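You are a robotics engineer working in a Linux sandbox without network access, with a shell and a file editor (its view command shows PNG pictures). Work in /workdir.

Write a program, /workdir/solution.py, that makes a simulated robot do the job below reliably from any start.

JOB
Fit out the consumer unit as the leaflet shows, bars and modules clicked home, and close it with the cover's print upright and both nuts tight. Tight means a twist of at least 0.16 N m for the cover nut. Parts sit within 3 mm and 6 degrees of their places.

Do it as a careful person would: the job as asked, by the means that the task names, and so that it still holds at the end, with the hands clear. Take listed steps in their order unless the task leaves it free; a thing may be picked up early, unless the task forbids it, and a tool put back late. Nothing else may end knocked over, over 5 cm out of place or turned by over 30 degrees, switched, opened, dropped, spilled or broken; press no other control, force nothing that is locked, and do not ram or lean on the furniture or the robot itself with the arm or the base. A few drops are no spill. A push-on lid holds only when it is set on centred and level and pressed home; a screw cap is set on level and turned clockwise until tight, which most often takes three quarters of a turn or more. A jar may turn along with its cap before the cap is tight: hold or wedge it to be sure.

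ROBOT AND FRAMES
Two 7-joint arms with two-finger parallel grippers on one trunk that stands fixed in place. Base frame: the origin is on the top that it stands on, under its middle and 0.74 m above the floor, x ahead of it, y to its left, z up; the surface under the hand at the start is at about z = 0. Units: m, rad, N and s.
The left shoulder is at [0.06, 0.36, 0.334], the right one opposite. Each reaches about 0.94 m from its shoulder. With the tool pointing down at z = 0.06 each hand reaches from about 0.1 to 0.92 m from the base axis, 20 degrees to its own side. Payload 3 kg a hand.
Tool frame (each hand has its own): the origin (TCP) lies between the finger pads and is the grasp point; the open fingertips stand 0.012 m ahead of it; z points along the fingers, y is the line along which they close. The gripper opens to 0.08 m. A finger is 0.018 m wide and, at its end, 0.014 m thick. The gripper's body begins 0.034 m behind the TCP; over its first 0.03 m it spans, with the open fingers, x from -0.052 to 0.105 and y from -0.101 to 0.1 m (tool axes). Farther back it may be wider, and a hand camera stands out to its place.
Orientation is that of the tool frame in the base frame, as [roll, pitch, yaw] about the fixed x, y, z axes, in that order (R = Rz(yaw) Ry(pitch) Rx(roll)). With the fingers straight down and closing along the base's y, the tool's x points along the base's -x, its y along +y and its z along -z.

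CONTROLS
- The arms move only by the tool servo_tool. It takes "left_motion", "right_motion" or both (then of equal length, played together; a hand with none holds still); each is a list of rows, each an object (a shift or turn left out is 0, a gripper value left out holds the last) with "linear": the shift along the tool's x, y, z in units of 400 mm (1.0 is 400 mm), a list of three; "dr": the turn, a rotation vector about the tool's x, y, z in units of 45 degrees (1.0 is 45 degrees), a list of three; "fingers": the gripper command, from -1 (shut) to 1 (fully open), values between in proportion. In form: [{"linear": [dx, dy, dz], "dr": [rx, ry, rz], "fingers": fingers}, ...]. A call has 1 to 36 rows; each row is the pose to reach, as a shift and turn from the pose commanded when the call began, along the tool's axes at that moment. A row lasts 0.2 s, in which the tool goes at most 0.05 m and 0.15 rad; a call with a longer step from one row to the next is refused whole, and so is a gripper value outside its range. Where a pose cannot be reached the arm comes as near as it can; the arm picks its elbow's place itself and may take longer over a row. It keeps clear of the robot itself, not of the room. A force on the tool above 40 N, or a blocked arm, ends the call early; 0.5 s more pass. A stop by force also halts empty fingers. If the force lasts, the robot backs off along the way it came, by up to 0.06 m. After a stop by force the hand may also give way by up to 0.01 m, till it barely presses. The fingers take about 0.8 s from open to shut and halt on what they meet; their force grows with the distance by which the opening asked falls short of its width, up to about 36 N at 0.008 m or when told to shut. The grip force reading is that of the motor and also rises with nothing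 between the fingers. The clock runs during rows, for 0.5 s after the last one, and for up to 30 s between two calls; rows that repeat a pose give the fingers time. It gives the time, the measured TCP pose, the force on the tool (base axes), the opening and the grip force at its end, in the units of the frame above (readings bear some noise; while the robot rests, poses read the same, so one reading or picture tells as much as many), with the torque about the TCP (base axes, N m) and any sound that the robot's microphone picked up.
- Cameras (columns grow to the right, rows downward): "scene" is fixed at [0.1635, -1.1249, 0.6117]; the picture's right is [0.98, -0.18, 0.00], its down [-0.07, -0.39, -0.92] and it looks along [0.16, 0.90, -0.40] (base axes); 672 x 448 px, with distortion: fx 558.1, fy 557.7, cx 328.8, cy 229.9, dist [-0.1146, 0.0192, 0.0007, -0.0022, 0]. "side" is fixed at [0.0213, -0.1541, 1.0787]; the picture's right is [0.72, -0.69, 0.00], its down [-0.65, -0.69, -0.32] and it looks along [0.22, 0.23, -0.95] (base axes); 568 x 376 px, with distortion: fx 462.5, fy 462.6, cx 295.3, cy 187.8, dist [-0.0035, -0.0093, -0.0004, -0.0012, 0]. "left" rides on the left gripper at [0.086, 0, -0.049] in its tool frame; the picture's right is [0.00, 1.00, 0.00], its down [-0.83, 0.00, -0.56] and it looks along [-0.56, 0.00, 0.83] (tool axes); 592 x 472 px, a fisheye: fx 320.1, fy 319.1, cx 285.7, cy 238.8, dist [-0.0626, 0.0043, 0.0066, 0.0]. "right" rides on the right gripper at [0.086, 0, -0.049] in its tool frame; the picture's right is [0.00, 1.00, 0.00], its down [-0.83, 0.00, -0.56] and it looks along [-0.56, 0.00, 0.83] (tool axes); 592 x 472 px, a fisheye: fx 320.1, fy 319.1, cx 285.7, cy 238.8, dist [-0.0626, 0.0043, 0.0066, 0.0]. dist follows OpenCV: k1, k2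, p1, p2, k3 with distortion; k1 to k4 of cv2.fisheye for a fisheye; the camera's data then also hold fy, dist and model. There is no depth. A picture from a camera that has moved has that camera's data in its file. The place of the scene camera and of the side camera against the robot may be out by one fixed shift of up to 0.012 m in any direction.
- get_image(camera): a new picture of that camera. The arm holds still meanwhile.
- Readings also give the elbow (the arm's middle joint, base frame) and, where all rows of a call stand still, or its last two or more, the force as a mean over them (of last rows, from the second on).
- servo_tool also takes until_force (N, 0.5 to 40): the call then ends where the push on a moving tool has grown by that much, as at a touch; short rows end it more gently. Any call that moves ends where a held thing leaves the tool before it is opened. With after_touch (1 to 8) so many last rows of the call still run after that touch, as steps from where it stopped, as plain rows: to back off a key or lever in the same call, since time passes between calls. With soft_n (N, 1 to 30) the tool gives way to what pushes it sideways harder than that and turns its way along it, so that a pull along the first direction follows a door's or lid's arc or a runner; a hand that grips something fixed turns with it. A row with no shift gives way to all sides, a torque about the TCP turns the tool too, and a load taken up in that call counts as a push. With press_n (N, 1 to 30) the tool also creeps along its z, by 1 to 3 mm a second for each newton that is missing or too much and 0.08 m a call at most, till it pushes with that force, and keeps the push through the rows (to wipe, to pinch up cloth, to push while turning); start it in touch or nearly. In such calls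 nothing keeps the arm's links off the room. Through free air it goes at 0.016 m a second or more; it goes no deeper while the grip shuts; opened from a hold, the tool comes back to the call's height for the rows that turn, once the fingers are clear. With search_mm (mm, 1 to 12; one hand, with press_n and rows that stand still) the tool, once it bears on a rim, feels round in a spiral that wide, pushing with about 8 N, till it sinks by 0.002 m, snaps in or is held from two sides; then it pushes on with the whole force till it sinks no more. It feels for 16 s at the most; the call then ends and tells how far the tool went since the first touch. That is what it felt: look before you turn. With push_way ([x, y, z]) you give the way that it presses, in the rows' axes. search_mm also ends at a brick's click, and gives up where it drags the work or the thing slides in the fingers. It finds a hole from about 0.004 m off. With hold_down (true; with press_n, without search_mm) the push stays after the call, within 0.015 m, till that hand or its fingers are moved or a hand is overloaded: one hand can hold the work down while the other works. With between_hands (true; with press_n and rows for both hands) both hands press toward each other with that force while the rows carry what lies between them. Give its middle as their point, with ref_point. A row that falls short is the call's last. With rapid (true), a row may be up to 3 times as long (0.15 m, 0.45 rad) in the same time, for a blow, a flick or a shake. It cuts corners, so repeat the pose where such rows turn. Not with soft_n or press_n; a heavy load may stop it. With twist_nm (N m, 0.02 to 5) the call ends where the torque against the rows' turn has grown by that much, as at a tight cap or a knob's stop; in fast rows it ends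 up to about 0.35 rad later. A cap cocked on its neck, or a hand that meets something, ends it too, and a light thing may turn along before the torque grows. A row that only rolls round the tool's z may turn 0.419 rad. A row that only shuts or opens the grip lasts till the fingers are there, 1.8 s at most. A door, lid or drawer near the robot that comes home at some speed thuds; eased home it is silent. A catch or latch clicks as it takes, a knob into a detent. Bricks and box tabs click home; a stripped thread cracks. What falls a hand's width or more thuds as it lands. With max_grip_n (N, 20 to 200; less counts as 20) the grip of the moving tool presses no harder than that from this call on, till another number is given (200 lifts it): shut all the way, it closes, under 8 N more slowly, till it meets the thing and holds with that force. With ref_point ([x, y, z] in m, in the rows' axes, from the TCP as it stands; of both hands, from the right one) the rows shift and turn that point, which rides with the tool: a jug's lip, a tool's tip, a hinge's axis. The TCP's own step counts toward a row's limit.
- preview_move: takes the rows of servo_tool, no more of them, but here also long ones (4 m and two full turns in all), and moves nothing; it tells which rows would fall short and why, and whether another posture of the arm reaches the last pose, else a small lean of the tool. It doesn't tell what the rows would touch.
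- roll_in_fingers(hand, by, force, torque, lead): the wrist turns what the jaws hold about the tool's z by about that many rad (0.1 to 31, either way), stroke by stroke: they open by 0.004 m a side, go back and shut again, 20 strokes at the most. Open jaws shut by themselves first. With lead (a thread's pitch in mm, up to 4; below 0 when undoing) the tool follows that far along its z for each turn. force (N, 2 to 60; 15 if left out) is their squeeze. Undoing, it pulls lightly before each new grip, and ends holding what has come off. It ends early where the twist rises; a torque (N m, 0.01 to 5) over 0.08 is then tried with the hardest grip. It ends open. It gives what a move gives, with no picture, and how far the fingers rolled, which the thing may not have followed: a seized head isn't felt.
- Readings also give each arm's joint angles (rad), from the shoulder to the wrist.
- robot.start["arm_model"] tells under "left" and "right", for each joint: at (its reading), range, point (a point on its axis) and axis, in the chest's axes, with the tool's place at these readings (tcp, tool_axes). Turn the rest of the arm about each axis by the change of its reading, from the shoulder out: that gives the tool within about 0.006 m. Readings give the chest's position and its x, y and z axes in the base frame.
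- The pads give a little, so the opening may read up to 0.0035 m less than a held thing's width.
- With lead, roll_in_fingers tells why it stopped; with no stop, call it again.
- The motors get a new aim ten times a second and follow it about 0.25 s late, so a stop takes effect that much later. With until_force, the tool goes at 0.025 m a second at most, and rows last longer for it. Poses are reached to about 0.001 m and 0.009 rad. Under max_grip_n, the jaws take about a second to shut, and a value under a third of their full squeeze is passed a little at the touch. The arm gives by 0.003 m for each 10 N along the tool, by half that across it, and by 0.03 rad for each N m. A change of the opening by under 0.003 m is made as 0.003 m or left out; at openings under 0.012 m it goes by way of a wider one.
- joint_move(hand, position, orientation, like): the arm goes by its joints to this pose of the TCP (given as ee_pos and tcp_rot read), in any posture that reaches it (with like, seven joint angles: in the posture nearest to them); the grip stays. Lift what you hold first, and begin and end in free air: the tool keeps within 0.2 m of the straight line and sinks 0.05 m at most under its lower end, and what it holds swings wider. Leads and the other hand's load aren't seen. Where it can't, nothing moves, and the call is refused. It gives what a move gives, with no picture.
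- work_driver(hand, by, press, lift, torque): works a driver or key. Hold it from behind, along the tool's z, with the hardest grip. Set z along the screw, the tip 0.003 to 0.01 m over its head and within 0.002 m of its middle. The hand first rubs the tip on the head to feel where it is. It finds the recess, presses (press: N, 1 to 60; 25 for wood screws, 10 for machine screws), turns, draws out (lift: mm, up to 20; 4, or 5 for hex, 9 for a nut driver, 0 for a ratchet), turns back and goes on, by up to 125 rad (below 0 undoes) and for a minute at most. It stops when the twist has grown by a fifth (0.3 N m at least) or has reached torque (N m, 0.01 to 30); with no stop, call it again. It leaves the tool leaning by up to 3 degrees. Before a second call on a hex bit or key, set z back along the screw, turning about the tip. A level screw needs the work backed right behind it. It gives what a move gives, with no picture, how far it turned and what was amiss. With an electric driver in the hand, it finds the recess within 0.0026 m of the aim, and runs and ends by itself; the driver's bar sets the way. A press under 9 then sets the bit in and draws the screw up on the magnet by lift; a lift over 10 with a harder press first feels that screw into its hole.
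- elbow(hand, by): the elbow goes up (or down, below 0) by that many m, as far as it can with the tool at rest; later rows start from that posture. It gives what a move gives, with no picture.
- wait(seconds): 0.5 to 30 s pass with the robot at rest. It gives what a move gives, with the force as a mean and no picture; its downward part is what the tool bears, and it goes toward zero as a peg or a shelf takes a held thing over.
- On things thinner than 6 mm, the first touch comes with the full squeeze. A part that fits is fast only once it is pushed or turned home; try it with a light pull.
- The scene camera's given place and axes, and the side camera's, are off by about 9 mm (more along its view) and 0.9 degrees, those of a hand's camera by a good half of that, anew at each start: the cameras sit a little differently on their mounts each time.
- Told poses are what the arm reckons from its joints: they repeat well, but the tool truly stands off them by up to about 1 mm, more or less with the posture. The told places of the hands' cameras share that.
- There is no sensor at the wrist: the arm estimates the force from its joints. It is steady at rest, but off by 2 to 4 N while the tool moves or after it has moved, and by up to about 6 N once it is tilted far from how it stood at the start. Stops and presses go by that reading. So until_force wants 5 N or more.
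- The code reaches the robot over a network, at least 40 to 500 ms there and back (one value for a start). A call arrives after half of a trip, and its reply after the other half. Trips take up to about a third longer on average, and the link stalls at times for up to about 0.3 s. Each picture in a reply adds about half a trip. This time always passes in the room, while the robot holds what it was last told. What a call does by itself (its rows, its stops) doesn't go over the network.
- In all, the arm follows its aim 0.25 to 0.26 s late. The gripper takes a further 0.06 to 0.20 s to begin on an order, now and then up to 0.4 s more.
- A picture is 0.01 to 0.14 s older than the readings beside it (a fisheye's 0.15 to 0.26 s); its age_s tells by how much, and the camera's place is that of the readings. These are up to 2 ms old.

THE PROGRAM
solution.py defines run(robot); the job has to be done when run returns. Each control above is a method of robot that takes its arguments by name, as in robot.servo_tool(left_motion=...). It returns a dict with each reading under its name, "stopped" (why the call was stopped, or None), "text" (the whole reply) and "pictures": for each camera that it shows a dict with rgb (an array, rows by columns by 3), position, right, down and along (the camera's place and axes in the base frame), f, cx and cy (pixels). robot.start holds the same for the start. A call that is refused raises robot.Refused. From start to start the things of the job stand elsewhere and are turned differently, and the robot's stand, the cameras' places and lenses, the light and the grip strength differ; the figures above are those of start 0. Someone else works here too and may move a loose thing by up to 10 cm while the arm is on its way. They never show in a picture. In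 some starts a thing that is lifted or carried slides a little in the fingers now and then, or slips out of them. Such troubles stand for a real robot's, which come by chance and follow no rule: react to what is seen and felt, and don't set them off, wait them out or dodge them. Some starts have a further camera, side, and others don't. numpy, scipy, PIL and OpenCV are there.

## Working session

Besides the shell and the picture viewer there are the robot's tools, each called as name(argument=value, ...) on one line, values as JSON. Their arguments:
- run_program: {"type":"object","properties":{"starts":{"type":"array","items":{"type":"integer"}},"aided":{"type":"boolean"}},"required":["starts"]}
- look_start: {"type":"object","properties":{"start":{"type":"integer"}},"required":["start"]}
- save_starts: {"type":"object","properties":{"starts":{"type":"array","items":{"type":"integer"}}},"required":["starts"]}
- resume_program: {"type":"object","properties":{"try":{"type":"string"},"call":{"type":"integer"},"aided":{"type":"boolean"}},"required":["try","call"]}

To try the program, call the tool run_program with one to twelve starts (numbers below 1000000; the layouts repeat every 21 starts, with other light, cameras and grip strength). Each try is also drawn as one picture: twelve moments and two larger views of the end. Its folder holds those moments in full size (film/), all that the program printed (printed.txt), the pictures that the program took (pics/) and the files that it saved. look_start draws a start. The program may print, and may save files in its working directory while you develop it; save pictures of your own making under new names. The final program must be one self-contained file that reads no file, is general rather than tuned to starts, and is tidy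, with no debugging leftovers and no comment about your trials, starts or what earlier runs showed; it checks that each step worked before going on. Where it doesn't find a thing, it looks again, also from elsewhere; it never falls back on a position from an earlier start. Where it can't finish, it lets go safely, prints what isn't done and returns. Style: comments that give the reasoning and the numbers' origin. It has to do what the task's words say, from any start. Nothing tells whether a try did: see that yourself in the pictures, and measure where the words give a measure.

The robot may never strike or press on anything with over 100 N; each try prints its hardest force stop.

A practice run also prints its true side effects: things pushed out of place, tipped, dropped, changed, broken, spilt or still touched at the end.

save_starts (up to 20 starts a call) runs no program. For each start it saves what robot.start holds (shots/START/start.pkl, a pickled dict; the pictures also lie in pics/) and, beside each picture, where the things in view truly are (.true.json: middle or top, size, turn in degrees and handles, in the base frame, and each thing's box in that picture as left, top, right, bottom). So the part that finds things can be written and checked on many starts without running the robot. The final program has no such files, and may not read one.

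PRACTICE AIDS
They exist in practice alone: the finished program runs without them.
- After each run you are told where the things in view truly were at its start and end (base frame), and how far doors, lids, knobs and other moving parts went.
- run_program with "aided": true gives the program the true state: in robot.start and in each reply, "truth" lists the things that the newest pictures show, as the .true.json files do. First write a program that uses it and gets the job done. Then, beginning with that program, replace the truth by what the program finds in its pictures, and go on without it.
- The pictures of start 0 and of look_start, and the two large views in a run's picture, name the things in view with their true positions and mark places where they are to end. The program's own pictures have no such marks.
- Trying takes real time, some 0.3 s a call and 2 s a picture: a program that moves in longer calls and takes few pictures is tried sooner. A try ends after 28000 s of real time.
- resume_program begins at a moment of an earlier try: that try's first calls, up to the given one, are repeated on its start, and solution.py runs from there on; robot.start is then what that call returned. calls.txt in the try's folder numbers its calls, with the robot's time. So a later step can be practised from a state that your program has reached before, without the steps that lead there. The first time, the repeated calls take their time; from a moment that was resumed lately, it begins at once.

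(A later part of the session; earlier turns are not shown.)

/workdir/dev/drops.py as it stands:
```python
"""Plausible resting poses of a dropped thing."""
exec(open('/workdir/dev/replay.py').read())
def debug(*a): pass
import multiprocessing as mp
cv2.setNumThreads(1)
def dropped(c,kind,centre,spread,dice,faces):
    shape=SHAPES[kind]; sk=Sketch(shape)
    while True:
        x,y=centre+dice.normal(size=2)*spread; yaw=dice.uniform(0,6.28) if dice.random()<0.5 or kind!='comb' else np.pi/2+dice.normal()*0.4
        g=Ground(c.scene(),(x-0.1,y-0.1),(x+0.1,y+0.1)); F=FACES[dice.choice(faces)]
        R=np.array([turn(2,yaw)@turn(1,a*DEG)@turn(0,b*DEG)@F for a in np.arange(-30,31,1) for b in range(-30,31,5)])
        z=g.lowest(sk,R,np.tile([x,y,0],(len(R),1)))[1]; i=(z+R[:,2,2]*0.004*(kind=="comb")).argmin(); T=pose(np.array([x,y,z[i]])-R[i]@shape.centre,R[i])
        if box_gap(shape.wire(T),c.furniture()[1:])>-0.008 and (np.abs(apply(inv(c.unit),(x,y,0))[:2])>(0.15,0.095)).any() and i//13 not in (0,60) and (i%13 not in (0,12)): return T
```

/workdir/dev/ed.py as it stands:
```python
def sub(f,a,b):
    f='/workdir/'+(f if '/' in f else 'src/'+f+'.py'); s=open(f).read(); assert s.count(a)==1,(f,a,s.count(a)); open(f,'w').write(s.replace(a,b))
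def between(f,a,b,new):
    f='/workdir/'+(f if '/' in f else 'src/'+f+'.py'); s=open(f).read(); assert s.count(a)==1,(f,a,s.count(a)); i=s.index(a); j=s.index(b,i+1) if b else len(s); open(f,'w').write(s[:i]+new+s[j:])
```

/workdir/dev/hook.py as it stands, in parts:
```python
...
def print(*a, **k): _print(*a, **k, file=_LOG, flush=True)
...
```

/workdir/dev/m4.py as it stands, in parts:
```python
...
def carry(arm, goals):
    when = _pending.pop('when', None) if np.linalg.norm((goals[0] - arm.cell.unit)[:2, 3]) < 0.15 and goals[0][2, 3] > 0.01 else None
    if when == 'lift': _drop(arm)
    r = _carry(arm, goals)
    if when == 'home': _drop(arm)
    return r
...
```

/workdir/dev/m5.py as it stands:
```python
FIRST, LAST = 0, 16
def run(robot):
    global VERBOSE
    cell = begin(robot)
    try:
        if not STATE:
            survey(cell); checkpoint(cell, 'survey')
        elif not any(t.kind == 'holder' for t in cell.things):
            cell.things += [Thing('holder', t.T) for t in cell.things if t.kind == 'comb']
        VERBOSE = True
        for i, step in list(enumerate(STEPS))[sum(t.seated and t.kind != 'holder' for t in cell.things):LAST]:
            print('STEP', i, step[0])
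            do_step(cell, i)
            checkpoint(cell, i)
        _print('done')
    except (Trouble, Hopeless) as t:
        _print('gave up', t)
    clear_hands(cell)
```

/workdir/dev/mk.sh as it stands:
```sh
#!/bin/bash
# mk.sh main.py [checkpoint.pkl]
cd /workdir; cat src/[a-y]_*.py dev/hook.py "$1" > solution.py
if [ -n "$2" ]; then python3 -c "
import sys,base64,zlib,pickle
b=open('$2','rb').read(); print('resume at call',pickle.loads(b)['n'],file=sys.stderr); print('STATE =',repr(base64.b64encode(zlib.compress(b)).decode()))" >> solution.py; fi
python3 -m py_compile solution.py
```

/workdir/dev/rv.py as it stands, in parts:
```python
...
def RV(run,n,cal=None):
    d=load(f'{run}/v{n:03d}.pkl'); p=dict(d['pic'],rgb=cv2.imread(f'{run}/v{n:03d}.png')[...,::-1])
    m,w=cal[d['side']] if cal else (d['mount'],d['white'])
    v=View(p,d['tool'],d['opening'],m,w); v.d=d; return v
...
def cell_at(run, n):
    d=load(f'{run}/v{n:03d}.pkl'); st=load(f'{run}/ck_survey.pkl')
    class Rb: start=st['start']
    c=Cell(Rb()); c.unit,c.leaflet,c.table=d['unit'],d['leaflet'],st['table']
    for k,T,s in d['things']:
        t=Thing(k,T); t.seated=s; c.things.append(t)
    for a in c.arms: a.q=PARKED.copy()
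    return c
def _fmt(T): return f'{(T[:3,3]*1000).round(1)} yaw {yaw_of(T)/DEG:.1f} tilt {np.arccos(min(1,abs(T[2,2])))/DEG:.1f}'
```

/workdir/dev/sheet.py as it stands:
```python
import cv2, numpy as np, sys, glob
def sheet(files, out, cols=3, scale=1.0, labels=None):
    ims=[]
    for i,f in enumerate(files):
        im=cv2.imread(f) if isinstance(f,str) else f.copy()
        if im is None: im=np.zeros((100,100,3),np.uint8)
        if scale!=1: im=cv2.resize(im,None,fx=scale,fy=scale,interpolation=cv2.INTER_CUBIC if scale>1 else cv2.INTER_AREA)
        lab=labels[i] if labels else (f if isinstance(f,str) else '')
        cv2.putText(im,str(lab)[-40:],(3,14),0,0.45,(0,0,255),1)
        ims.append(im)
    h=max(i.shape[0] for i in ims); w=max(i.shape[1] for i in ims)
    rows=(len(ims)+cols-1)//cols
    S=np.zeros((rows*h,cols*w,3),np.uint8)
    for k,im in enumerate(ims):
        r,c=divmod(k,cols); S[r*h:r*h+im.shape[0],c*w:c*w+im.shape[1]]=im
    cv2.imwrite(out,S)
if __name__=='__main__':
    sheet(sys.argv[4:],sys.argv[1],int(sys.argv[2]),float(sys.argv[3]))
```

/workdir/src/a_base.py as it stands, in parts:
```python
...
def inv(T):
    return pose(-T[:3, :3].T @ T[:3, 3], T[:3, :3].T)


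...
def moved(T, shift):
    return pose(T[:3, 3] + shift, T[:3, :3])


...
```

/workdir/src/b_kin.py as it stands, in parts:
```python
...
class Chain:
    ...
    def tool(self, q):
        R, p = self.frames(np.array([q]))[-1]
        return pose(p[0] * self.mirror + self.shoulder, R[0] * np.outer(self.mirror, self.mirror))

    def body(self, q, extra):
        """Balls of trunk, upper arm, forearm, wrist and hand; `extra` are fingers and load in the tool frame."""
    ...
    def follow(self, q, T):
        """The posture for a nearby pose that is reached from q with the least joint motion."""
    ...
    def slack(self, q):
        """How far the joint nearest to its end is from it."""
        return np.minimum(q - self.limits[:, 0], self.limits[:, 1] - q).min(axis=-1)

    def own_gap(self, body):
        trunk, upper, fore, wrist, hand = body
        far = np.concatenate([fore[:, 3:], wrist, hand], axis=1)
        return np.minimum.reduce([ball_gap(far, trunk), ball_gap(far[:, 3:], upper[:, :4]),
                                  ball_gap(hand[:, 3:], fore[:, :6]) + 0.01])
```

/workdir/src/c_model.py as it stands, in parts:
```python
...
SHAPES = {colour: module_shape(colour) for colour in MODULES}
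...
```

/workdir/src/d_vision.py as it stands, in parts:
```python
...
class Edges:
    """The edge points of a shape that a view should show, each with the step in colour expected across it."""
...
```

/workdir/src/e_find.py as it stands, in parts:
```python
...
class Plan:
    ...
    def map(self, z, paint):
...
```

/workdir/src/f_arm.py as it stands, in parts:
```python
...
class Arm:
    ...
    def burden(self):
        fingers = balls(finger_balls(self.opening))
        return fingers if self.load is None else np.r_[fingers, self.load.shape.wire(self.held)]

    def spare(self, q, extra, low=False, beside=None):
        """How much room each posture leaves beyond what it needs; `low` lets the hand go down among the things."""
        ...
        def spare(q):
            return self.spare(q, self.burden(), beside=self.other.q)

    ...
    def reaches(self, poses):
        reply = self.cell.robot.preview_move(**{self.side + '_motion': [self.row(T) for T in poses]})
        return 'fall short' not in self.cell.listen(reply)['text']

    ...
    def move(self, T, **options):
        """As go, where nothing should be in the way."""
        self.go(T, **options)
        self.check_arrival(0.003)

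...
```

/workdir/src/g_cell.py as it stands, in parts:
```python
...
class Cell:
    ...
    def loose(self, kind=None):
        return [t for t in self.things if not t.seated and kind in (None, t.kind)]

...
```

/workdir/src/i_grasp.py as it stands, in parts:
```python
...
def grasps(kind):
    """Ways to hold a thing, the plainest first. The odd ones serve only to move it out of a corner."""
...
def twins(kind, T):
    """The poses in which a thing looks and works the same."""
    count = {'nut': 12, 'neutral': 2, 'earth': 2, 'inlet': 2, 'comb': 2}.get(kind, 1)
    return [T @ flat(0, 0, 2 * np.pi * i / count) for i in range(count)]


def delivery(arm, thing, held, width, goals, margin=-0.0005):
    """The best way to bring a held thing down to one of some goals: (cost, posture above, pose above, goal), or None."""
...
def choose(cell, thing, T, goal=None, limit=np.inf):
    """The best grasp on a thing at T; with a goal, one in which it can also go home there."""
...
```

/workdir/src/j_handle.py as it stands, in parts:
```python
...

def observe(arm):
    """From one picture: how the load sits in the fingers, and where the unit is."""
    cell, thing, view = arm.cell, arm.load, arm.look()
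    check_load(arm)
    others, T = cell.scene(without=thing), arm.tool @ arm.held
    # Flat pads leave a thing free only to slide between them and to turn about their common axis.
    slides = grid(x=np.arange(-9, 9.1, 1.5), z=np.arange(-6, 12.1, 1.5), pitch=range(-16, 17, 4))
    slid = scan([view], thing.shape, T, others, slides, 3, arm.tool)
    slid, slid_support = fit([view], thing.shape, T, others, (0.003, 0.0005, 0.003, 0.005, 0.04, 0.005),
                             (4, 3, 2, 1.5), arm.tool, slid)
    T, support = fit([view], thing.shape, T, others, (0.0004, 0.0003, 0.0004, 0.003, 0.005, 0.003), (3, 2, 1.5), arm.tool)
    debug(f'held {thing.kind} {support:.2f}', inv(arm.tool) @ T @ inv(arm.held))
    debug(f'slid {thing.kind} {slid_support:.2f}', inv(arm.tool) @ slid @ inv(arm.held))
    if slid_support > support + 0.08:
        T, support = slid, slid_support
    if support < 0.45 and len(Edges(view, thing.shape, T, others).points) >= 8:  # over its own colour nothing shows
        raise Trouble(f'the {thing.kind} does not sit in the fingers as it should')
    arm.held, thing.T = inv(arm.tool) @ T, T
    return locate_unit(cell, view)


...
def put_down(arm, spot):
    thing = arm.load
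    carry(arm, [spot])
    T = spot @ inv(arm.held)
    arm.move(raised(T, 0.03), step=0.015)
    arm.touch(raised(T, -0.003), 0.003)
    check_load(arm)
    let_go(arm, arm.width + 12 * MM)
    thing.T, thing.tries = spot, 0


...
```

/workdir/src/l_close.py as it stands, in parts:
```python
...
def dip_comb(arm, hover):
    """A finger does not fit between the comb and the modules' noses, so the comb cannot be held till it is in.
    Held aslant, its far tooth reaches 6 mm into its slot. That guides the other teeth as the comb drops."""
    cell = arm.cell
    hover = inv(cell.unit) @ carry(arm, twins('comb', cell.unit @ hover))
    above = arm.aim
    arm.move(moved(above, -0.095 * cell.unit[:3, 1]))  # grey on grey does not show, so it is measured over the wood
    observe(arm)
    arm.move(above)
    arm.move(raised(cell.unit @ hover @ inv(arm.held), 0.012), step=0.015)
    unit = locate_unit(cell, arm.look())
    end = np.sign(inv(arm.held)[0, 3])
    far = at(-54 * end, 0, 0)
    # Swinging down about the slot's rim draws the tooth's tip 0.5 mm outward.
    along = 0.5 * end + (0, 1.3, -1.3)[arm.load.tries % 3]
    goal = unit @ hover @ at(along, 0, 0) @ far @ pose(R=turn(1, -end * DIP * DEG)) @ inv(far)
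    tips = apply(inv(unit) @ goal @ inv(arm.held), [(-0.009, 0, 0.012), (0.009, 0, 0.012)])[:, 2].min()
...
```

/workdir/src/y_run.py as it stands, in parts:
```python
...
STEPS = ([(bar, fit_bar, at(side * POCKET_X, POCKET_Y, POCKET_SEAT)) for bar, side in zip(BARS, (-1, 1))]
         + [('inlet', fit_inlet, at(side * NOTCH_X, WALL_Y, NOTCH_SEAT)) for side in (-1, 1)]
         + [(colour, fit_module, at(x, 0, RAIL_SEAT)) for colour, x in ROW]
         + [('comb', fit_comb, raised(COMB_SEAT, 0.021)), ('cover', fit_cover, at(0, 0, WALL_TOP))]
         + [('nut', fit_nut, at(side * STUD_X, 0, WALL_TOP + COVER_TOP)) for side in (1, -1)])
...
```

```bash
cd /workdir; ls runs/053_start425 | head -5; awk '{print}' runs/053_start425/calls.txt | sed -n '1025,1075p' | cut -c1-330
```

```text
calls.txt
ck_15.pkl
film
film.png
log.txt
1025 1933.0 s servo_tool
1026 1936.4 s servo_tool
1027 1937.7 s servo_tool
1028 1938.8 s servo_tool
1029 1940.2 s servo_tool
1030 1942.1 s servo_tool
1031 1945.8 s joint_move
1032 1949.3 s joint_move
1033 1950.7 s servo_tool
1034 1952.1 s wait
1035 1952.4 s get_image
1036 1958.4 s joint_move
1037 1959.7 s wait
1038 1960.1 s get_image
1039 1968.3 s joint_move
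1040 1969.6 s wait
1041 1970.0 s get_image
1042 1973.0 s joint_move
1043 1974.4 s wait
1044 1974.7 s get_image
1045 1977.9 s joint_move
1046 1979.3 s wait
1047 1979.6 s get_image
1048 1982.5 s joint_move
1049 1983.9 s wait
1050 1984.2 s get_image
1051 1988.7 s joint_move
1052 1989.7 s preview_move
1053 1991.3 s servo_tool
1054 1993.9 s servo_tool
1055 1996.6 s servo_tool
1056 1998.0 s servo_tool
1057 2001.3 s servo_tool
1058 2004.4 s joint_move
1059 2006.3 s joint_move
1060 2008.7 s servo_tool
1061 2010.0 s wait
1062 2011.4 s wait
1063 2014.5 s joint_move
1064 2016.9 s servo_tool
1065 2018.2 s wait
1066 2019.6 s wait
1067 2022.8 s joint_move
1068 2025.0 s servo_tool
1069 2026.3 s wait
1070 2027.7 s wait
1071 2031.2 s joint_move
1072 2033.1 s servo_tool
1073 2036.8 s servo_tool
1074 2038.2 s servo_tool
1075 2039.2 s servo_tool
```

```bash
cd /workdir; cat dev/rv.py; sed -n 1,40p dev/t80.py
```

```text
exec(open("/workdir/dev/vis.py").read())
def RV(run,n,cal=None):
    d=load(f'{run}/v{n:03d}.pkl'); p=dict(d['pic'],rgb=cv2.imread(f'{run}/v{n:03d}.png')[...,::-1])
    m,w=cal[d['side']] if cal else (d['mount'],d['white'])
    v=View(p,d['tool'],d['opening'],m,w); v.d=d; return v
def R(k): return sorted(glob.glob(f'/workdir/runs/{k:03d}_*'))[0]
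class FakeRobot:
    start=load('/workdir/shots/0/start.pkl')
def fake_cell(unit):
    c=Cell(FakeRobot()); c.unit=unit; return c
LAY=load('/workdir/dev/lay.pkl')
SURV={0:'runs/010_start0',**{s:f'runs/011_start{s}' for s in (1,3,4,5,6,7,8,9,10,12,17)}}
def survey_views(s):
    cal=load(SURV[s]+'/cal.pkl'); return cal['unit'],[RV(SURV[s],n,cal) for n in list(range(6,12))+list(range(17,23))]
def cell_at(run, n):
    d=load(f'{run}/v{n:03d}.pkl'); st=load(f'{run}/ck_survey.pkl')
    class Rb: start=st['start']
    c=Cell(Rb()); c.unit,c.leaflet,c.table=d['unit'],d['leaflet'],st['table']
    for k,T,s in d['things']:
        t=Thing(k,T); t.seated=s; c.things.append(t)
    for a in c.arms: a.q=PARKED.copy()
    return c
def _fmt(T): return f'{(T[:3,3]*1000).round(1)} yaw {yaw_of(T)/DEG:.1f} tilt {np.arccos(min(1,abs(T[2,2])))/DEG:.1f}'
exec(open('/workdir/dev/t78.py').read().split("if __name__")[0])
def debug(text,T=None): print('   '+text[:150])
_t=tow
def tow(c,t,g):
    r=_t(c,t,g); print('towed',apply(t.T,t.shape.centre),yaw_of(t.T)/DEG); return r
c=at_step(surveyed('runs/050_start425'),15); t=c.loose('comb')[0]; t.T=load('runs/052_start425/comb.pkl'); t0=time.time()
try: fetch(c,'comb')
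finally: print(line,time.time()-t0)
```

```bash
cd /workdir; cp runs/053_start425/ck_15.pkl runs/053_start425/ck_survey.pkl; cat > dev/t81.py <<'E'
exec(open("dev/rv.py").read())
c=cell_at('runs/053_start425',33); t=c.loose('comb')[0]; goal=c.unit@STEPS[15][2]
ch=choose(c,t,t.T,goal,65); a=ch.arm; print(a.side,ch.cost)
for g in grasps('comb'):
  for a in c.arms:
    for G in twins('comb',goal):
        w=delivery(a,t,g.held,g.width,[G])
        if not w: continue
        q=w[1]; T=w[2]; a.load,a.held,a.opening=t,g.held,0.008
        out=[]
        for d in (0.03,0.06,0.095):
            P=moved(T,-d*c.unit[:3,1]); q=a.chain.follow(a.chain.follow(q,P),P); out.append((a.spare(q[None],a.burden())[0].round(3),a.chain.slack(q).round(2),a.chain.own_gap(a.chain.body(q[None],a.burden()))[0].round(3)))
        a.load=None
        print(a.side,round(w[0]),w[1].round(1),_fmt(T),[tuple(map(float,o)) for o in out], np.allclose(g.G,ch.grasp.G))
E
python3 dev/t81.py
```

```text
right 27.484967751113714
left 2 [ 1.1  0.3  0.1  2.1 -0.1  0.9 -0.4] [ 323.1 -138.   163.5] yaw 90.0 tilt 9.0 [(0.011, 0.94, 0.147), (0.011, 0.89, 0.149), (0.024, 0.85, 0.151)] False
right 5 [ 0.6 -0.1  0.2  2.6 -0.1  0.7 -0.6] [323.1 -62.  163.5] yaw -90.0 tilt 9.0 [(0.012, 0.33, 0.143), (0.012, 0.28, 0.144), (0.024, 0.23, 0.145)] False
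right 15 [ 0.6 -0.3  0.1  2.9  0.4  0.4  2. ] [ 323.1 -138.   163.5] yaw 90.0 tilt 9.0 [(-0.004, 0.02, 0.108), (-0.018, -0.05, 0.086), (-0.032, -0.12, 0.063)] False
left 13 [ 1.1  0.3  0.1  2.1 -0.1  0.9 -3.5] [ 323.1 -138.   163.5] yaw -90.0 tilt 9.0 [(0.011, 0.16, 0.147), (0.012, 0.21, 0.149), (0.024, 0.26, 0.151)] False
left 5 [ 0.6  0.1  0.4  2.5  0.1  0.4 -0.7] [323.1 -62.  163.5] yaw 90.0 tilt 9.0 [(0.011, 0.49, 0.145), (0.012, 0.44, 0.146), (0.015, 0.39, 0.147)] False
right 14 [ 0.6 -0.3  0.1  2.9  0.4  0.4 -1.2] [ 323.1 -138.   163.5] yaw -90.0 tilt 9.0 [(-0.004, 0.02, 0.108), (-0.018, -0.05, 0.086), (-0.032, -0.12, 0.063)] False
left 5 [ 0.6  0.1  0.4  2.5  0.1  0.4 -0.7] [323.1 -62.  163.5] yaw 90.0 tilt 9.0 [(0.011, 0.49, 0.145), (0.012, 0.44, 0.146), (0.015, 0.39, 0.147)] True
left 13 [ 1.1  0.3  0.1  2.1 -0.1  0.9 -3.5] [ 323.1 -138.   163.5] yaw -90.0 tilt 9.0 [(0.011, 0.16, 0.147), (0.011, 0.21, 0.149), (0.024, 0.26, 0.151)] True
right 14 [ 0.6 -0.3  0.1  2.9  0.4  0.4 -1.2] [ 323.1 -138.   163.5] yaw -90.0 tilt 9.0 [(-0.004, 0.02, 0.108), (-0.018, -0.05, 0.086), (-0.032, -0.12, 0.063)] True
left 2 [ 1.1  0.3  0.1  2.1 -0.1  0.9 -0.4] [ 323.1 -138.   163.5] yaw 90.0 tilt 9.0 [(0.011, 0.94, 0.147), (0.011, 0.89, 0.149), (0.024, 0.85, 0.151)] False
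right 15 [ 0.6 -0.3  0.1  2.9  0.4  0.4  2. ] [ 323.1 -138.   163.5] yaw 90.0 tilt 9.0 [(-0.004, 0.02, 0.108), (-0.018, -0.05, 0.086), (-0.032, -0.12, 0.063)] False
right 5 [ 0.6 -0.1  0.2  2.6 -0.1  0.7 -0.6] [323.1 -62.  163.5] yaw -90.0 tilt 9.0 [(0.012, 0.33, 0.143), (0.012, 0.28, 0.144), (0.024, 0.23, 0.145)] False
```

```bash
cd /workdir; python3 - <<'E'
exec(open('/workdir/dev/ed.py').read())
sub('l_close',"""    arm.move(moved(above, -0.095 * cell.unit[:3, 1]))  # grey on grey does not show, so it is measured over the wood
""","""    with contextlib.suppress(Trouble):  # grey on grey does not show, so it is measured over the wood, if the wrist allows
        arm.move(moved(above, -0.095 * cell.unit[:3, 1]))
""")
E
dev/mk.sh dev/m5.py runs/050_start534/ck_b.pkl; (timeout 3000 python3 dev/t78.py 'range(200)' > /tmp/t78.out 2>&1 &)
```

```text
resume at call 934
```

resume_program(try="050_start534", call=934, aided=true)

```text
start 534: the program ran to its end; ended at 1518 s after 90 calls; force stops 0; side effects: none; picture: runs/054_start534/film.png
truly, at the start (base frame, m): cable inlet middle [0.239, -0.076, 0.012], turned -119.0 degrees; cable inlet middle [0.176, -0.136, 0.012], turned -72.0 degrees; comb busbar middle [0.485, -0.37, 0.015], turned -90.0 degrees; consumer unit cover middle [0.386, 0.25, 0.028], turned -94.0 degrees; neutral bar middle [0.197, 0.132, 0.011], turned -95.0 degrees; earth bar middle [0.246, 0.209, 0.011], turned -81.0 degrees; red main switch middle [0.381, -0.436, 0.037], turned -90.0 degrees; yellow trip switch middle [0.376, -0.322, 0.037], turned -74.0 degrees; purple marked breaker middle [0.277, -0.443, 0.037], turned -93.0 degrees; blue marked breaker middle [0.199, -0.273, 0.037], turned -73.0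 degrees; blue marked breaker middle [0.176, -0.449, 0.037], turned -81.0 degrees; black marked breaker middle [0.225, -0.399, 0.037], turned -99.0 degrees; green marked breaker middle [0.207, -0.505, 0.037], turned -90.0 degrees; green marked breaker middle [0.222, -0.345, 0.037], turned -86.0 degrees; stair timer module middle [0.382, -0.381, 0.035], turned -92.0 degrees; blank module middle [0.349, -0.488, 0.033], turned -77.0 degrees
truly, at the end (base frame, m): cable inlet middle [0.272, -0.16, 0.033], turned -90.0 degrees; cable inlet middle [0.272, -0.04, 0.033], turned -90.0 degrees; comb busbar middle [0.323, -0.1, 0.067], turned 90.0 degrees; consumer unit cover middle [0.386, 0.25, 0.028], turned -94.0 degrees; neutral bar middle [0.422, -0.04, 0.036], turned -90.0 degrees; earth bar middle [0.422, -0.16, 0.036], turned -90.0 degrees; red main switch middle [0.36, -0.001, 0.059], turned -90.0 degrees; yellow trip switch middle [0.36, -0.037, 0.059], turned -90.0 degrees; purple marked breaker middle [0.36, -0.064, 0.059], turned -90.0 degrees; blue marked breaker middle [0.36, -0.082, 0.059], turned -90.0 degrees; blue marked breaker middle [0.36, -0.1, 0.059], turned -91.0 degrees; black marked breaker middle [0.36, -0.118, 0.059], turned -90.0 degrees; green marked breaker middle [0.36, -0.136, 0.059], turned -90.0 degrees; green marked breaker middle [0.36, -0.154, 0.059], turned -90.0 degrees; stair timer module middle [0.36, -0.172, 0.057], turned -90.0 degrees; blank module middle [0.36, -0.208, 0.055], turned -90.0 degrees
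done
```

```bash
cd /workdir; cut -c1-150 runs/054_start534/log.txt | head -24; dev/mk.sh dev/m5.py runs/050_start534/ck_a.pkl; tail -3 /tmp/t78.out | cut -c1-200
```

```text
STEP 15 comb
   choice right cost 21 q [-0.7  0.1  0.6  2.6  0.2  0.5  1.2] [ 484.3 -408.3   31. ] yaw 90.0 tilt 9.0 
   v0   sight comb 1.00 0.0 0.9 -0.0 0 0 -1
   [1389] servo r 484.7 -408.9 85.4 F -1 -2 -2 w0.0  the held thing left the tool; the commanded pose is now the measured o
comb: stopped in row 4 (right hand): the held thing left the tool; the commanded pose is now the measured one
   v1   v2   v3   suspects 0.10 [ 0.36 -0.1   0.04] 0.12 [ 0.49 -0.38  0.01] 0.11 [ 0.49 -0.33  0.01] 
   v4   v5   v6   v7   v8   examine comb 1.38 0.98 [ 0.485 -0.373  0.014] [ 0.   -0.01  1.  ] 
   choice right cost 21 q [-0.7  0.1  0.6  2.6  0.2  0.5  1.2] [ 485.1 -411.2   29.8] yaw 90.0 tilt 9.0 
   v9   sight comb 1.00 0.2 0.1 -0.0 0 0 3
   v10   held comb 0.98 0.0 0.3 -0.1 -0 1 2
   slid comb 0.98 -0.3 0.3 -0.7 -0 8 1
   unit 0.91 0.1 -0.1 -0.0 3 -0 -0
   v11   unit 0.77 -0.1 -0.4 0.1 1 1 -0
   home -0.5 -0.0 0.4 3 2 -3
   home 0.4 0.5 -0.5 -5 -2 -0
   home 0.6 -0.0 0.7 3 -0 -3
   home 0.2 -0.6 -0.6 -1 -2 5
   home -0.3 0.0 0.3 -1 -2 5
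   home -0.1 0.1 0.3 1 4 -2
   comb borne -0.0 [-1.1 -1.1 -1.7] [ 0.18  0.12 -0.36] -0.5 0.2 -0.4 -0 -0 1
   v12   unit 0.90 0.1 -0.1 0.0 3 -1 1
   [1505] servo r 326.5 -99.4 89.9 F -5 -4 9 w60.2  touch
   [1506] servo r 326.5 -99.3 89.9 F -2 -3 2 w60.2  touch
   touch -0.3 0.6 -0.5 -0 -0 -2
139 ok start37 blue [ 231. -381.    9.] yaw 162 face 2 [1. 0. 0.] [drag 4] blu:r282 > blu:r80 > blu:l15 37s
186 ok start31 neutral [167. 280.   7.] yaw 40 face 4 [ 0. -1.  0.] [drag 16] neu:r372 > neu:l114 > neu:l32 > neu:r33 42s
198 198resume at call 990
```

resume_program(try="050_start534", call=990, aided=true)

```text
start 534: the program ran to its end; ended at 1915 s after 240 calls; force stops 0; side effects: none; picture: runs/055_start534/film.png
truly, at the start (base frame, m): cable inlet middle [0.239, -0.076, 0.012], turned -119.0 degrees; cable inlet middle [0.176, -0.136, 0.012], turned -72.0 degrees; comb busbar middle [0.485, -0.37, 0.015], turned -90.0 degrees; consumer unit cover middle [0.386, 0.25, 0.028], turned -94.0 degrees; neutral bar middle [0.197, 0.132, 0.011], turned -95.0 degrees; earth bar middle [0.246, 0.209, 0.011], turned -81.0 degrees; red main switch middle [0.381, -0.436, 0.037], turned -90.0 degrees; yellow trip switch middle [0.376, -0.322, 0.037], turned -74.0 degrees; purple marked breaker middle [0.277, -0.443, 0.037], turned -93.0 degrees; blue marked breaker middle [0.199, -0.273, 0.037], turned -73.0 degrees; blue marked breaker middle [0.176, -0.449, 0.037], turned -81.0 degrees; black marked breaker middle [0.225, -0.399, 0.037], turned -99.0 degrees; green marked breaker middle [0.207, -0.505, 0.037], turned -90.0 degrees; green marked breaker middle [0.222, -0.345, 0.037], turned -86.0 degrees; stair timer module middle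 [0.382, -0.381, 0.035], turned -92.0 degrees; blank module middle [0.349, -0.488, 0.033], turned -77.0 degrees
truly, at the end (base frame, m): cable inlet middle [0.272, -0.16, 0.033], turned -90.0 degrees; cable inlet middle [0.272, -0.04, 0.033], turned -90.0 degrees; comb busbar middle [0.324, -0.101, 0.067], turned -90.0 degrees; consumer unit cover middle [0.386, 0.25, 0.028], turned -94.0 degrees; neutral bar middle [0.422, -0.04, 0.036], turned -90.0 degrees; earth bar middle [0.422, -0.16, 0.036], turned -90.0 degrees; red main switch middle [0.36, -0.001, 0.059], turned -90.0 degrees; yellow trip switch middle [0.36, -0.037, 0.059], turned -90.0 degrees; purple marked breaker middle [0.36, -0.064, 0.059], turned -90.0 degrees; blue marked breaker middle [0.36, -0.082, 0.059], turned -90.0 degrees; blue marked breaker middle [0.36, -0.1, 0.059], turned -91.0 degrees; black marked breaker middle [0.36, -0.118, 0.059], turned -90.0 degrees; green marked breaker middle [0.36, -0.136, 0.059], turned -90.0 degrees; green marked breaker middle [0.36, -0.154, 0.059], turned -90.0 degrees; stair timer module middle [0.36, -0.172, 0.057], turned -90.0 degrees; blank module middle [0.36, -0.208, 0.055], turned -90.0 degrees
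done
```

```bash
cd /workdir; grep -v -e '   home' runs/055_start534/log.txt | cut -c1-150 | head -60
```

```text
STEP 15 comb
   choice right cost 30 q [ 0.1  0.3 -0.1  2.1 -0.5  2.  -0.4] [ 390.5 -467.8  100.3] yaw -152.5 tilt 81.0 
   v0   sight comb 0.00 0.0 -4.4 -1.3 157 0 0
comb: the comb is no longer in its place
   v1   v2   v3   suspects 0.10 [ 0.36 -0.1   0.04] 0.42 [ 0.45 -0.32  0.01] 
   v4   v5   v6   v7   v8   examine comb 1.79 0.97 [ 0.443 -0.319  0.004] [-0.   -1.   -0.04] 
   turn comb right cost 116 w 0.011 [ 419.7 -380.9   15.7] yaw 64.7 tilt 15.0 -> [ 410.3 -342.1  128. ] yaw 59.9 tilt 75.0 
   v9   sight comb 1.00 -0.1 -0.1 0.8 -0 5 -0
   [1570] servo r 410.6 -342.4 128.4 F 1 -1 -1 w10.2  touch
   [1572] servo r 410.2 -342.5 128.4 F 1 -1 -1 w10.2  touch
   choice right cost 28 q [-0.2  0.4 -0.1  2.   0.4  2.2  0.2] [ 413.4 -357.8  100. ] yaw 149.9 tilt 81.0 
   v10   sight comb 0.00 0.0 4.3 1.8 -157 0 -0
comb: the comb is no longer in its place
   v11   v12   v13   suspects 0.10 [ 0.36 -0.1   0.04] 0.38 [ 0.43 -0.32  0.01] 0.35 [ 0.4  -0.36  0.01] 
   v14   v15   v16   v17   v18   examine comb 1.86 0.96 [ 0.422 -0.32   0.004] [-0.01 -1.    0.  ] 
   turn comb right cost 116 w 0.011 [ 389.1 -377.6   15.7] yaw 55.5 tilt 15.0 -> [ 410.3 -342.1  128. ] yaw 59.9 tilt 75.0 
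   v19   sight comb 0.93 0.3 -0.3 0.0 0 3 -0
   [1669] servo r 410.5 -342.1 128.7 F -1 -1 -2 w10.2  touch
   [1671] servo r 410.8 -342.4 128.7 F 0 -1 -2 w10.2  touch
   choice right cost 28 q [-0.2  0.4 -0.1  2.   0.4  2.2  0.2] [ 413.4 -357.8  100. ] yaw 149.9 tilt 81.0 
   v20   sight comb 0.24 -0.0 3.6 6.4 -2 -0 0
comb: the comb is no longer in its place
   v21   v22   v23   suspects 0.10 [ 0.36 -0.1   0.04] 0.39 [ 0.43 -0.3   0.01] 0.36 [ 0.39 -0.35  0.01] 
   v24   v25   v26   v27   v28   examine comb 1.77 0.95 [ 0.419 -0.313  0.004] [-0.01 -1.    0.06] 
   turn comb right cost 116 w 0.011 [ 380.2 -366.5   15.8] yaw 50.2 tilt 15.0 -> [ 410.3 -342.1  128. ] yaw 59.9 tilt 75.0 
   v29   sight comb 0.91 0.0 -0.0 0.0 0 -1 -0
   [1767] servo r 410.1 -342.1 127.5 F 0 0 -2 w10.2  touch
   [1768] servo r 410.3 -341.9 127.5 F 0 0 -2 w10.2  touch
   choice right cost 28 q [-0.2  0.4 -0.1  2.   0.4  2.2  0.2] [ 413.4 -357.8  100. ] yaw 149.9 tilt 81.0 
   v30   sight comb 1.00 0.0 5.2 0.7 -2 0 0
   v31   held comb 0.94 -0.0 0.1 -0.1 -0 0 0
   slid comb 0.91 0.1 0.1 -0.6 -0 6 1
   unit 0.90 0.4 0.1 -0.2 3 -1 -1
comb: the right hand did not get where it was sent
   v32   held comb 0.93 0.0 0.2 -0.0 -0 -0 -0
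   slid comb 0.93 0.1 0.2 -0.9 -0 5 0
   unit 0.91 0.5 0.1 0.1 3 -1 -1
comb: the right hand did not get where it was sent
   v33   held comb 0.93 -0.1 -0.2 -0.0 0 0 0
   slid comb 0.93 -0.9 -0.2 0.4 0 5 -0
   unit 0.90 0.5 0.2 -0.1 3 -1 -1
comb: the right hand did not get where it was sent
   [1844] servo r 484.4 -333.0 30.8 F 1 0 -1 w7.0  touch
   [1845] servo r 484.5 -333.0 30.8 F 1 0 -1 w7.0  touch
   choice right cost 21 q [-0.7  0.1  0.6  2.6  0.2  0.5  1.2] [ 484.3 -408.3   31. ] yaw 90.0 tilt 9.0 
   v34   sight comb 1.00 -0.7 -0.2 -0.0 0 -0 1
   v35   held comb 0.82 0.0 -0.1 0.1 0 -1 -1
   slid comb 0.97 -0.6 0.0 0.6 0 -14 -1
   unit 0.91 -0.1 0.2 -0.0 4 -0 -0
   v36   unit 0.78 -0.1 -0.1 0.1 1 0 -0
   comb borne 1.0 [-1.7 -1.8  3.4] [ 0.    0.02 -0.03] -0.0 0.1 -1.1 -0 14 0
   v37   unit 0.89 0.1 -0.0 0.1 3 -0 0
   [1902] servo r 326.3 -99.5 90.0 F -1 -1 0 w60.2  touch
   [1903] servo r 326.4 -100.3 90.1 F -1 0 0 w60.2  touch
   touch -0.1 -0.4 -0.5 -0 1 -2
== checkpoint 15 after call 1224 clock 1905 cpu 57
```

```bash
cd /workdir; python3 - <<'E'
exec(open('/workdir/dev/ed.py').read())
sub('l_close',"""    above = arm.aim
    with contextlib.suppress(Trouble):  # grey on grey does not show, so it is measured over the wood, if the wrist allows
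        arm.move(moved(above, -0.095 * cell.unit[:3, 1]))
""","""    above, front = arm.aim, moved(arm.aim, -0.095 * cell.unit[:3, 1])
    if arm.reaches([front]):  # grey on grey hardly shows, so the comb is measured over the wood
        arm.move(front)
""")
sub('j_handle',"""    carry(arm, [spot])
    T = spot @ inv(arm.held)
""","""    carry(arm, [spot])
    if thing.fallen:  # held far off its middle, it may have drooped, and would fall again
        with contextlib.suppress(Trouble):
            observe(arm, 28)
        carry(arm, [spot])
    T = spot @ inv(arm.held)
""")
sub('j_handle','''def observe(arm):
    """From one picture: how the load sits in the fingers, and where the unit is."""''','''def observe(arm, droop=16):
    """From one picture: how the load sits in the fingers, turned by up to `droop` degrees, and where the unit is."""''')
sub('j_handle',"pitch=range(-16, 17, 4))","pitch=range(-droop, droop + 1, 4))")
E
dev/mk.sh dev/m5.py runs/050_start534/ck_a.pkl; cat dev/m4.py
```

```text
# recovery drill: each listed step's thing is let fall once, after the lift or above its place
DRILL = {0: 'home', 1: 'lift', 2: 'home', 3: 'lift', 7: 'home', 12: 'home', 15: 'home', 16: 'lift', 17: 'home', 18: 'lift'}
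_carry = carry; _pending = {}
def _drop(arm):
    print('   DRILL drop', arm.load.kind, _fmt(arm.tool)); arm.grip(arm.width + 0.012); arm.grip(SHUT); check_load(arm)
def carry(arm, goals):
    when = _pending.pop('when', None) if np.linalg.norm((goals[0] - arm.cell.unit)[:2, 3]) < 0.15 and goals[0][2, 3] > 0.01 else None
    if when == 'lift': _drop(arm)
    r = _carry(arm, goals)
    if when == 'home': _drop(arm)
    return r
def run(robot):
    global VERBOSE
    cell = begin(robot)
    if not STATE:
        survey(cell); checkpoint(cell, 'survey')
    VERBOSE = True
    flip = int(abs(cell.unit[1, 3]) * 1000) > 60
    try:
        for i, step in list(enumerate(STEPS))[sum(t.seated and t.kind != 'holder' for t in cell.things):]:
            print('STEP', i, step[0])
            _pending['when'] = {'home': 'lift', 'lift': 'home', None: None}[DRILL.get(i)] if flip else DRILL.get(i)
            try: do_step(cell, i)
            except (Trouble, Hopeless) as t:
                _print('gave up', t)
                if 3 < i < 15 or i == 16: break
            checkpoint(cell, i)
        _print('done')
    except (Trouble, Hopeless) as t:
        _print('gave up', t)
    clear_hands(cell)resume at call 990
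```

resume_program(try="050_start534", call=990, aided=true)

```text
start 534: the program ran to its end; ended at 1905 s after 229 calls; force stops 0; side effects: none; picture: runs/056_start534/film.png
truly, at the start (base frame, m): cable inlet middle [0.239, -0.076, 0.012], turned -119.0 degrees; cable inlet middle [0.176, -0.136, 0.012], turned -72.0 degrees; comb busbar middle [0.485, -0.37, 0.015], turned -90.0 degrees; consumer unit cover middle [0.386, 0.25, 0.028], turned -94.0 degrees; neutral bar middle [0.197, 0.132, 0.011], turned -95.0 degrees; earth bar middle [0.246, 0.209, 0.011], turned -81.0 degrees; red main switch middle [0.381, -0.436, 0.037], turned -90.0 degrees; yellow trip switch middle [0.376, -0.322, 0.037], turned -74.0 degrees; purple marked breaker middle [0.277, -0.443, 0.037], turned -93.0 degrees; blue marked breaker middle [0.199, -0.273, 0.037], turned -73.0 degrees; blue marked breaker middle [0.176, -0.449, 0.037], turned -81.0 degrees; black marked breaker middle [0.225, -0.399, 0.037], turned -99.0 degrees; green marked breaker middle [0.207, -0.505, 0.037], turned -90.0 degrees; green marked breaker middle [0.222, -0.345, 0.037], turned -86.0 degrees; stair timer module middle [0.382, -0.381, 0.035], turned -92.0 degrees; blank module middle [0.349, -0.488, 0.033], turned -77.0 degrees
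truly, at the end (base frame, m): cable inlet middle [0.272, -0.16, 0.033], turned -90.0 degrees; cable inlet middle [0.272, -0.04, 0.033], turned -90.0 degrees; comb busbar middle [0.323, -0.1, 0.067], turned -90.0 degrees; consumer unit cover middle [0.386, 0.25, 0.028], turned -94.0 degrees; neutral bar middle [0.422, -0.04, 0.036], turned -90.0 degrees; earth bar middle [0.422, -0.16, 0.036], turned -90.0 degrees; red main switch middle [0.36, -0.001, 0.059], turned -90.0 degrees; yellow trip switch middle [0.36, -0.037, 0.059], turned -90.0 degrees; purple marked breaker middle [0.36, -0.064, 0.059], turned -90.0 degrees; blue marked breaker middle [0.36, -0.082, 0.059], turned -90.0 degrees; blue marked breaker middle [0.36, -0.1, 0.059], turned -91.0 degrees; black marked breaker middle [0.36, -0.118, 0.059], turned -90.0 degrees; green marked breaker middle [0.36, -0.136, 0.059], turned -90.0 degrees; green marked breaker middle [0.36, -0.154, 0.059], turned -90.0 degrees; stair timer module middle [0.36, -0.172, 0.057], turned -90.0 degrees; blank module middle [0.36, -0.208, 0.055], turned -90.0 degrees
done
```

```bash
cd /workdir; grep -v -e '   home' -e suspects -e '  unit' runs/056_start534/log.txt | cut -c1-130 | head -60
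```

```text
STEP 15 comb
   choice right cost 30 q [ 0.1  0.3 -0.1  2.1 -0.5  2.  -0.4] [ 390.5 -467.8  100.3] yaw -152.5 tilt 81.0 
   v0   sight comb 0.00 0.0 -5.1 -0.0 157 0 0
comb: the comb is no longer in its place
   v4   v5   v6   v7   v8   examine comb 1.82 0.96 [ 0.443 -0.319  0.004] [-0.  -1.  -0.1] 
   turn comb right cost 116 w 0.011 [ 419.6 -380.8   16. ] yaw 64.7 tilt 15.0 -> [ 410.3 -342.1  128. ] yaw 59.9 tilt 75.0 
   v9   sight comb 0.99 0.0 -0.1 -0.3 0 3 0
   v10   held comb 0.72 0.0 0.0 -0.0 0 0 0
   slid comb 0.84 -0.3 0.4 -0.6 -1 6 2
   [1575] servo r 409.9 -342.7 128.2 F 1 0 -3 w10.2  touch
   [1576] servo r 409.6 -342.7 128.1 F 1 0 -3 w10.2  touch
   choice right cost 28 q [-0.2  0.4 -0.1  2.   0.4  2.2  0.2] [ 413.4 -357.8  100. ] yaw 149.9 tilt 81.0 
   v11   sight comb 0.00 0.0 1.8 -1.2 105 -0 0
comb: the comb is no longer in its place
   v15   v16   v17   v18   v19   examine comb 0.33 0.31 [ 0.293 -0.048  0.025] [-0.04 -0.11  0.99] 
   v20   v21   v22   v23   v24   examine comb 1.24 0.87 [ 0.398 -0.351  0.063] [-1.   -0.   -0.01] 
   choice right cost 28 q [-0.3  0.4  0.1  2.   0.3  2.1  0.3] [ 412.3 -358.3  100.5] yaw 151.0 tilt 81.1 
   v25   sight comb 0.00 0.0 0.0 0.0 0 0 0
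comb: the comb is no longer in its place
   v29   v30   v31   v32   v33   examine comb 0.50 0.36 [ 0.308 -0.064  0.041] [0.15 0.28 0.95] 
   v34   v35   v36   v37   v38   examine comb 1.25 0.85 [ 0.399 -0.351  0.063] [-1. -0. -0.] 
   choice right cost 28 q [-0.2  0.4 -0.1  2.   0.4  2.2  0.2] [ 412.  -359.1  100.6] yaw 149.2 tilt 81.0 
   v39   sight comb 1.00 0.0 0.7 0.9 44 0 -0
   v40   held comb 0.94 -0.1 -0.1 -0.0 0 0 0
   slid comb 0.92 -0.1 -0.0 -0.2 0 6 0
comb: the right hand did not get where it was sent
   v41   held comb 0.94 -0.0 0.0 -0.0 -0 0 0
   slid comb 0.92 0.1 0.1 -0.5 0 8 0
comb: the right hand did not get where it was sent
comb: the right hand did not get where it was sent
   v42   held comb 1.00 -0.0 0.2 -0.1 -0 0 0
   slid comb 0.97 0.3 0.2 -0.5 -0 3 0
   [1834] servo r 484.3 -332.2 31.4 F 0 -1 0 w7.0  touch
   [1835] servo r 484.3 -332.1 31.4 F 0 -2 0 w7.0  touch
   choice right cost 21 q [-0.7  0.1  0.6  2.6  0.2  0.5  1.2] [ 484.3 -408.3   31. ] yaw 90.0 tilt 9.0 
   v43   sight comb 1.00 0.9 0.0 -0.0 0 0 1
   v44   held comb 0.98 -0.0 0.2 -0.0 -0 0 1
   slid comb 0.98 0.5 0.2 0.4 -0 8 0
   comb borne -0.2 [-1.5 -1.  -2.9] [ 0.41  0.13 -0.01] -0.4 -0.2 0.0 -0 -2 3
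   [1891] servo r 326.5 -99.6 90.0 F 1 0 1 w60.2  touch
   [1892] servo r 326.5 -99.5 90.0 F 2 1 0 w60.2  touch
   touch -0.3 0.3 -0.5 -0 2 -1
== checkpoint 15 after call 1213 clock 1895 cpu 77
```

```bash
cd /workdir; python3 dev/sheet.py view/s.png 3 0.75 runs/056_start534/v000.png runs/056_start534/v011.png runs/056_start534/v025.png runs/056_start534/v039.png runs/055_start534/v010.png runs/055_start534/v020.png; ls view/s.png; sed -n 1,30p dev/vis.py
```

```text
view/s.png
import sys,pickle,glob,time; sys.path.insert(0,'/workdir/dev')
import os
for f in sorted(glob.glob('/workdir/src/[a-y]_*.py')): exec(compile(open(f).read(),f,'exec'))
from sheet import sheet
def debug(*a): pass
def _fmt(T): return ''
np.set_printoptions(precision=4,suppress=True,linewidth=200)
def load(f): return pickle.load(open(f,'rb'))
def overlay(v,shape,T,others=[],S=3,crop=True,pad=25,px=None):
    e=Edges(v,shape,T,others); off,tr=e.offsets(T,2) if len(e.points) else ([],[])
    uv=v.project(apply(T,e.points)) if len(e.points) else v.project(T[None,:3,3])
    lo=np.maximum(uv.min(0)-pad,0).astype(int) if crop else np.zeros(2,int); hi=np.minimum(uv.max(0)+pad,[592,472]).astype(int) if crop else np.array([592,472])
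    if px: S=px/max(hi-lo)
    im=cv2.resize(v.rgb[lo[1]:hi[1],lo[0]:hi[0],::-1].astype(np.uint8),None,fx=S,fy=S,interpolation=cv2.INTER_CUBIC)
    for p,o,t in zip(uv,off,tr):
        c=(0,255,0) if t>0.3 and abs(o)<0.6 else (0,200,255) if t>0.3 else (255,0,255)
        cv2.circle(im,tuple((((p-lo+0.5)*S-0.5)*16).astype(int)),20,c,-1,cv2.LINE_AA,4)
    return im
def render(v,scene,k=2):
    u,w=np.meshgrid(np.arange(0,592,k),np.arange(0,472,k)); px=np.c_[u.ravel(),w.ravel()].astype(float)
    d,p,c=trace(scene+[v.hand,(TABLE,np.eye(4))],v,v.rays(px))
    return p.reshape(u.shape),c.reshape(u.shape+(3,)),v.image[::k,::k]
NAMES={'inlet':'inlet','comb':'comb','cover':'cover','neutral':'neutral','earth':'earth','stair':'orange'}
def kind_of(n):
    for k,v in NAMES.items():
        if k in n: return v
    return n.split()[0]
def truth_parts(L): return [(kind_of(t['name']),flat(*t['centre'][:2],t['yaw']*DEG,0.005 if 'comb' in t['name'] else 0)) for t in L]
```

View /workdir/view/s.png

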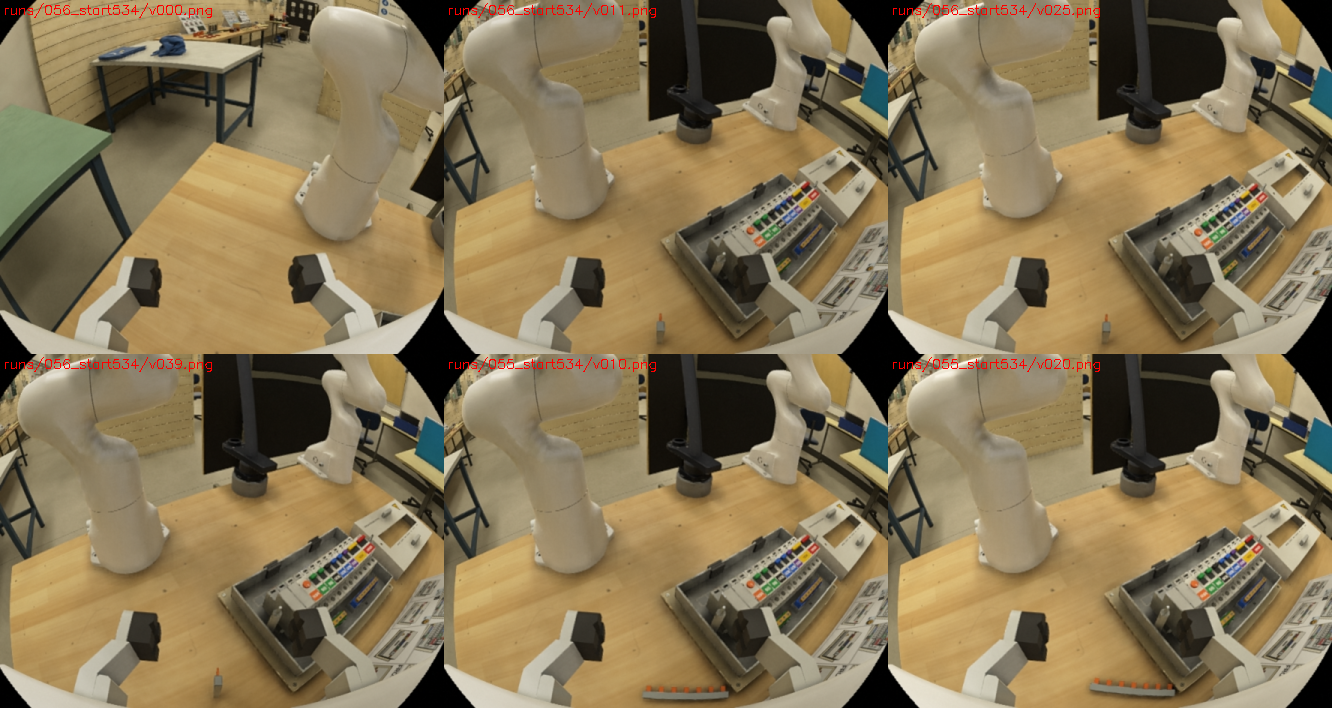

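```bash
cd /workdir; cat > dev/t82.py <<'E'
exec(open("dev/rv.py").read())
import re
res=collections.defaultdict(list)
for run in sorted(glob.glob('runs/04[4-9]_*'))+['runs/056_start534','runs/053_start425']:
    if not os.path.exists(run+'/log.txt'): continue
    for n,k in re.findall(r'v(\d+)   sight (\w+) ',open(run+'/log.txt').read()):
        v=RV(run,int(n)); th=[(kk,T) for kk,T,s in v.d['things']]
        c=[(kk,T) for kk,T,s in v.d['things'] if kk==k and not s]
        if not c: continue
        kk,T=min(c,key=lambda t:np.linalg.norm(t[1][:2,3]-v.tool[:2,3]))
        sc=[(SHAPES[a],b) for a,b in th if b is not T]+[(SHAPES['unit'],v.d['unit'])]
        res[k].append(len(Edges(v,SHAPES[k],T,sc).points))
for k,r in res.items(): print(k,len(r),sorted(r)[:12],int(np.median(r)))
E
python3 dev/t82.py
```

```text
neutral 52 [12, 27, 67, 74, 74, 76, 78, 78, 80, 83, 84, 85] 103
earth 51 [24, 27, 45, 46, 48, 48, 48, 48, 53, 53, 56, 57] 89
inlet 65 [18, 19, 22, 22, 23, 23, 25, 27, 31, 34, 36, 36] 41
red 16 [161, 164, 164, 164, 164, 166, 166, 168, 169, 169, 171, 172] 168
yellow 16 [141, 142, 149, 154, 155, 157, 164, 165, 166, 166, 168, 169] 165
purple 38 [52, 62, 64, 65, 65, 67, 94, 108, 109, 111, 114, 117] 122
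blue 54 [61, 63, 64, 65, 66, 68, 68, 69, 86, 87, 99, 99] 120
black 21 [64, 87, 88, 94, 94, 119, 119, 119, 123, 123, 123, 123] 123
green 45 [58, 62, 68, 70, 70, 92, 95, 98, 102, 103, 103, 109] 121
orange 17 [76, 121, 121, 122, 123, 125, 125, 126, 126, 127, 128, 129] 126
blank 29 [90, 91, 92, 92, 92, 92, 92, 94, 94, 94, 94, 94] 94
comb 31 [7, 7, 7, 7, 35, 35, 64, 64, 64, 64, 64, 64] 64
cover 17 [168, 174, 182, 184, 185, 187, 188, 191, 191, 198, 199, 199] 191
nut 41 [24, 25, 26, 29, 30, 30, 30, 30, 31, 31, 33, 33] 34
```

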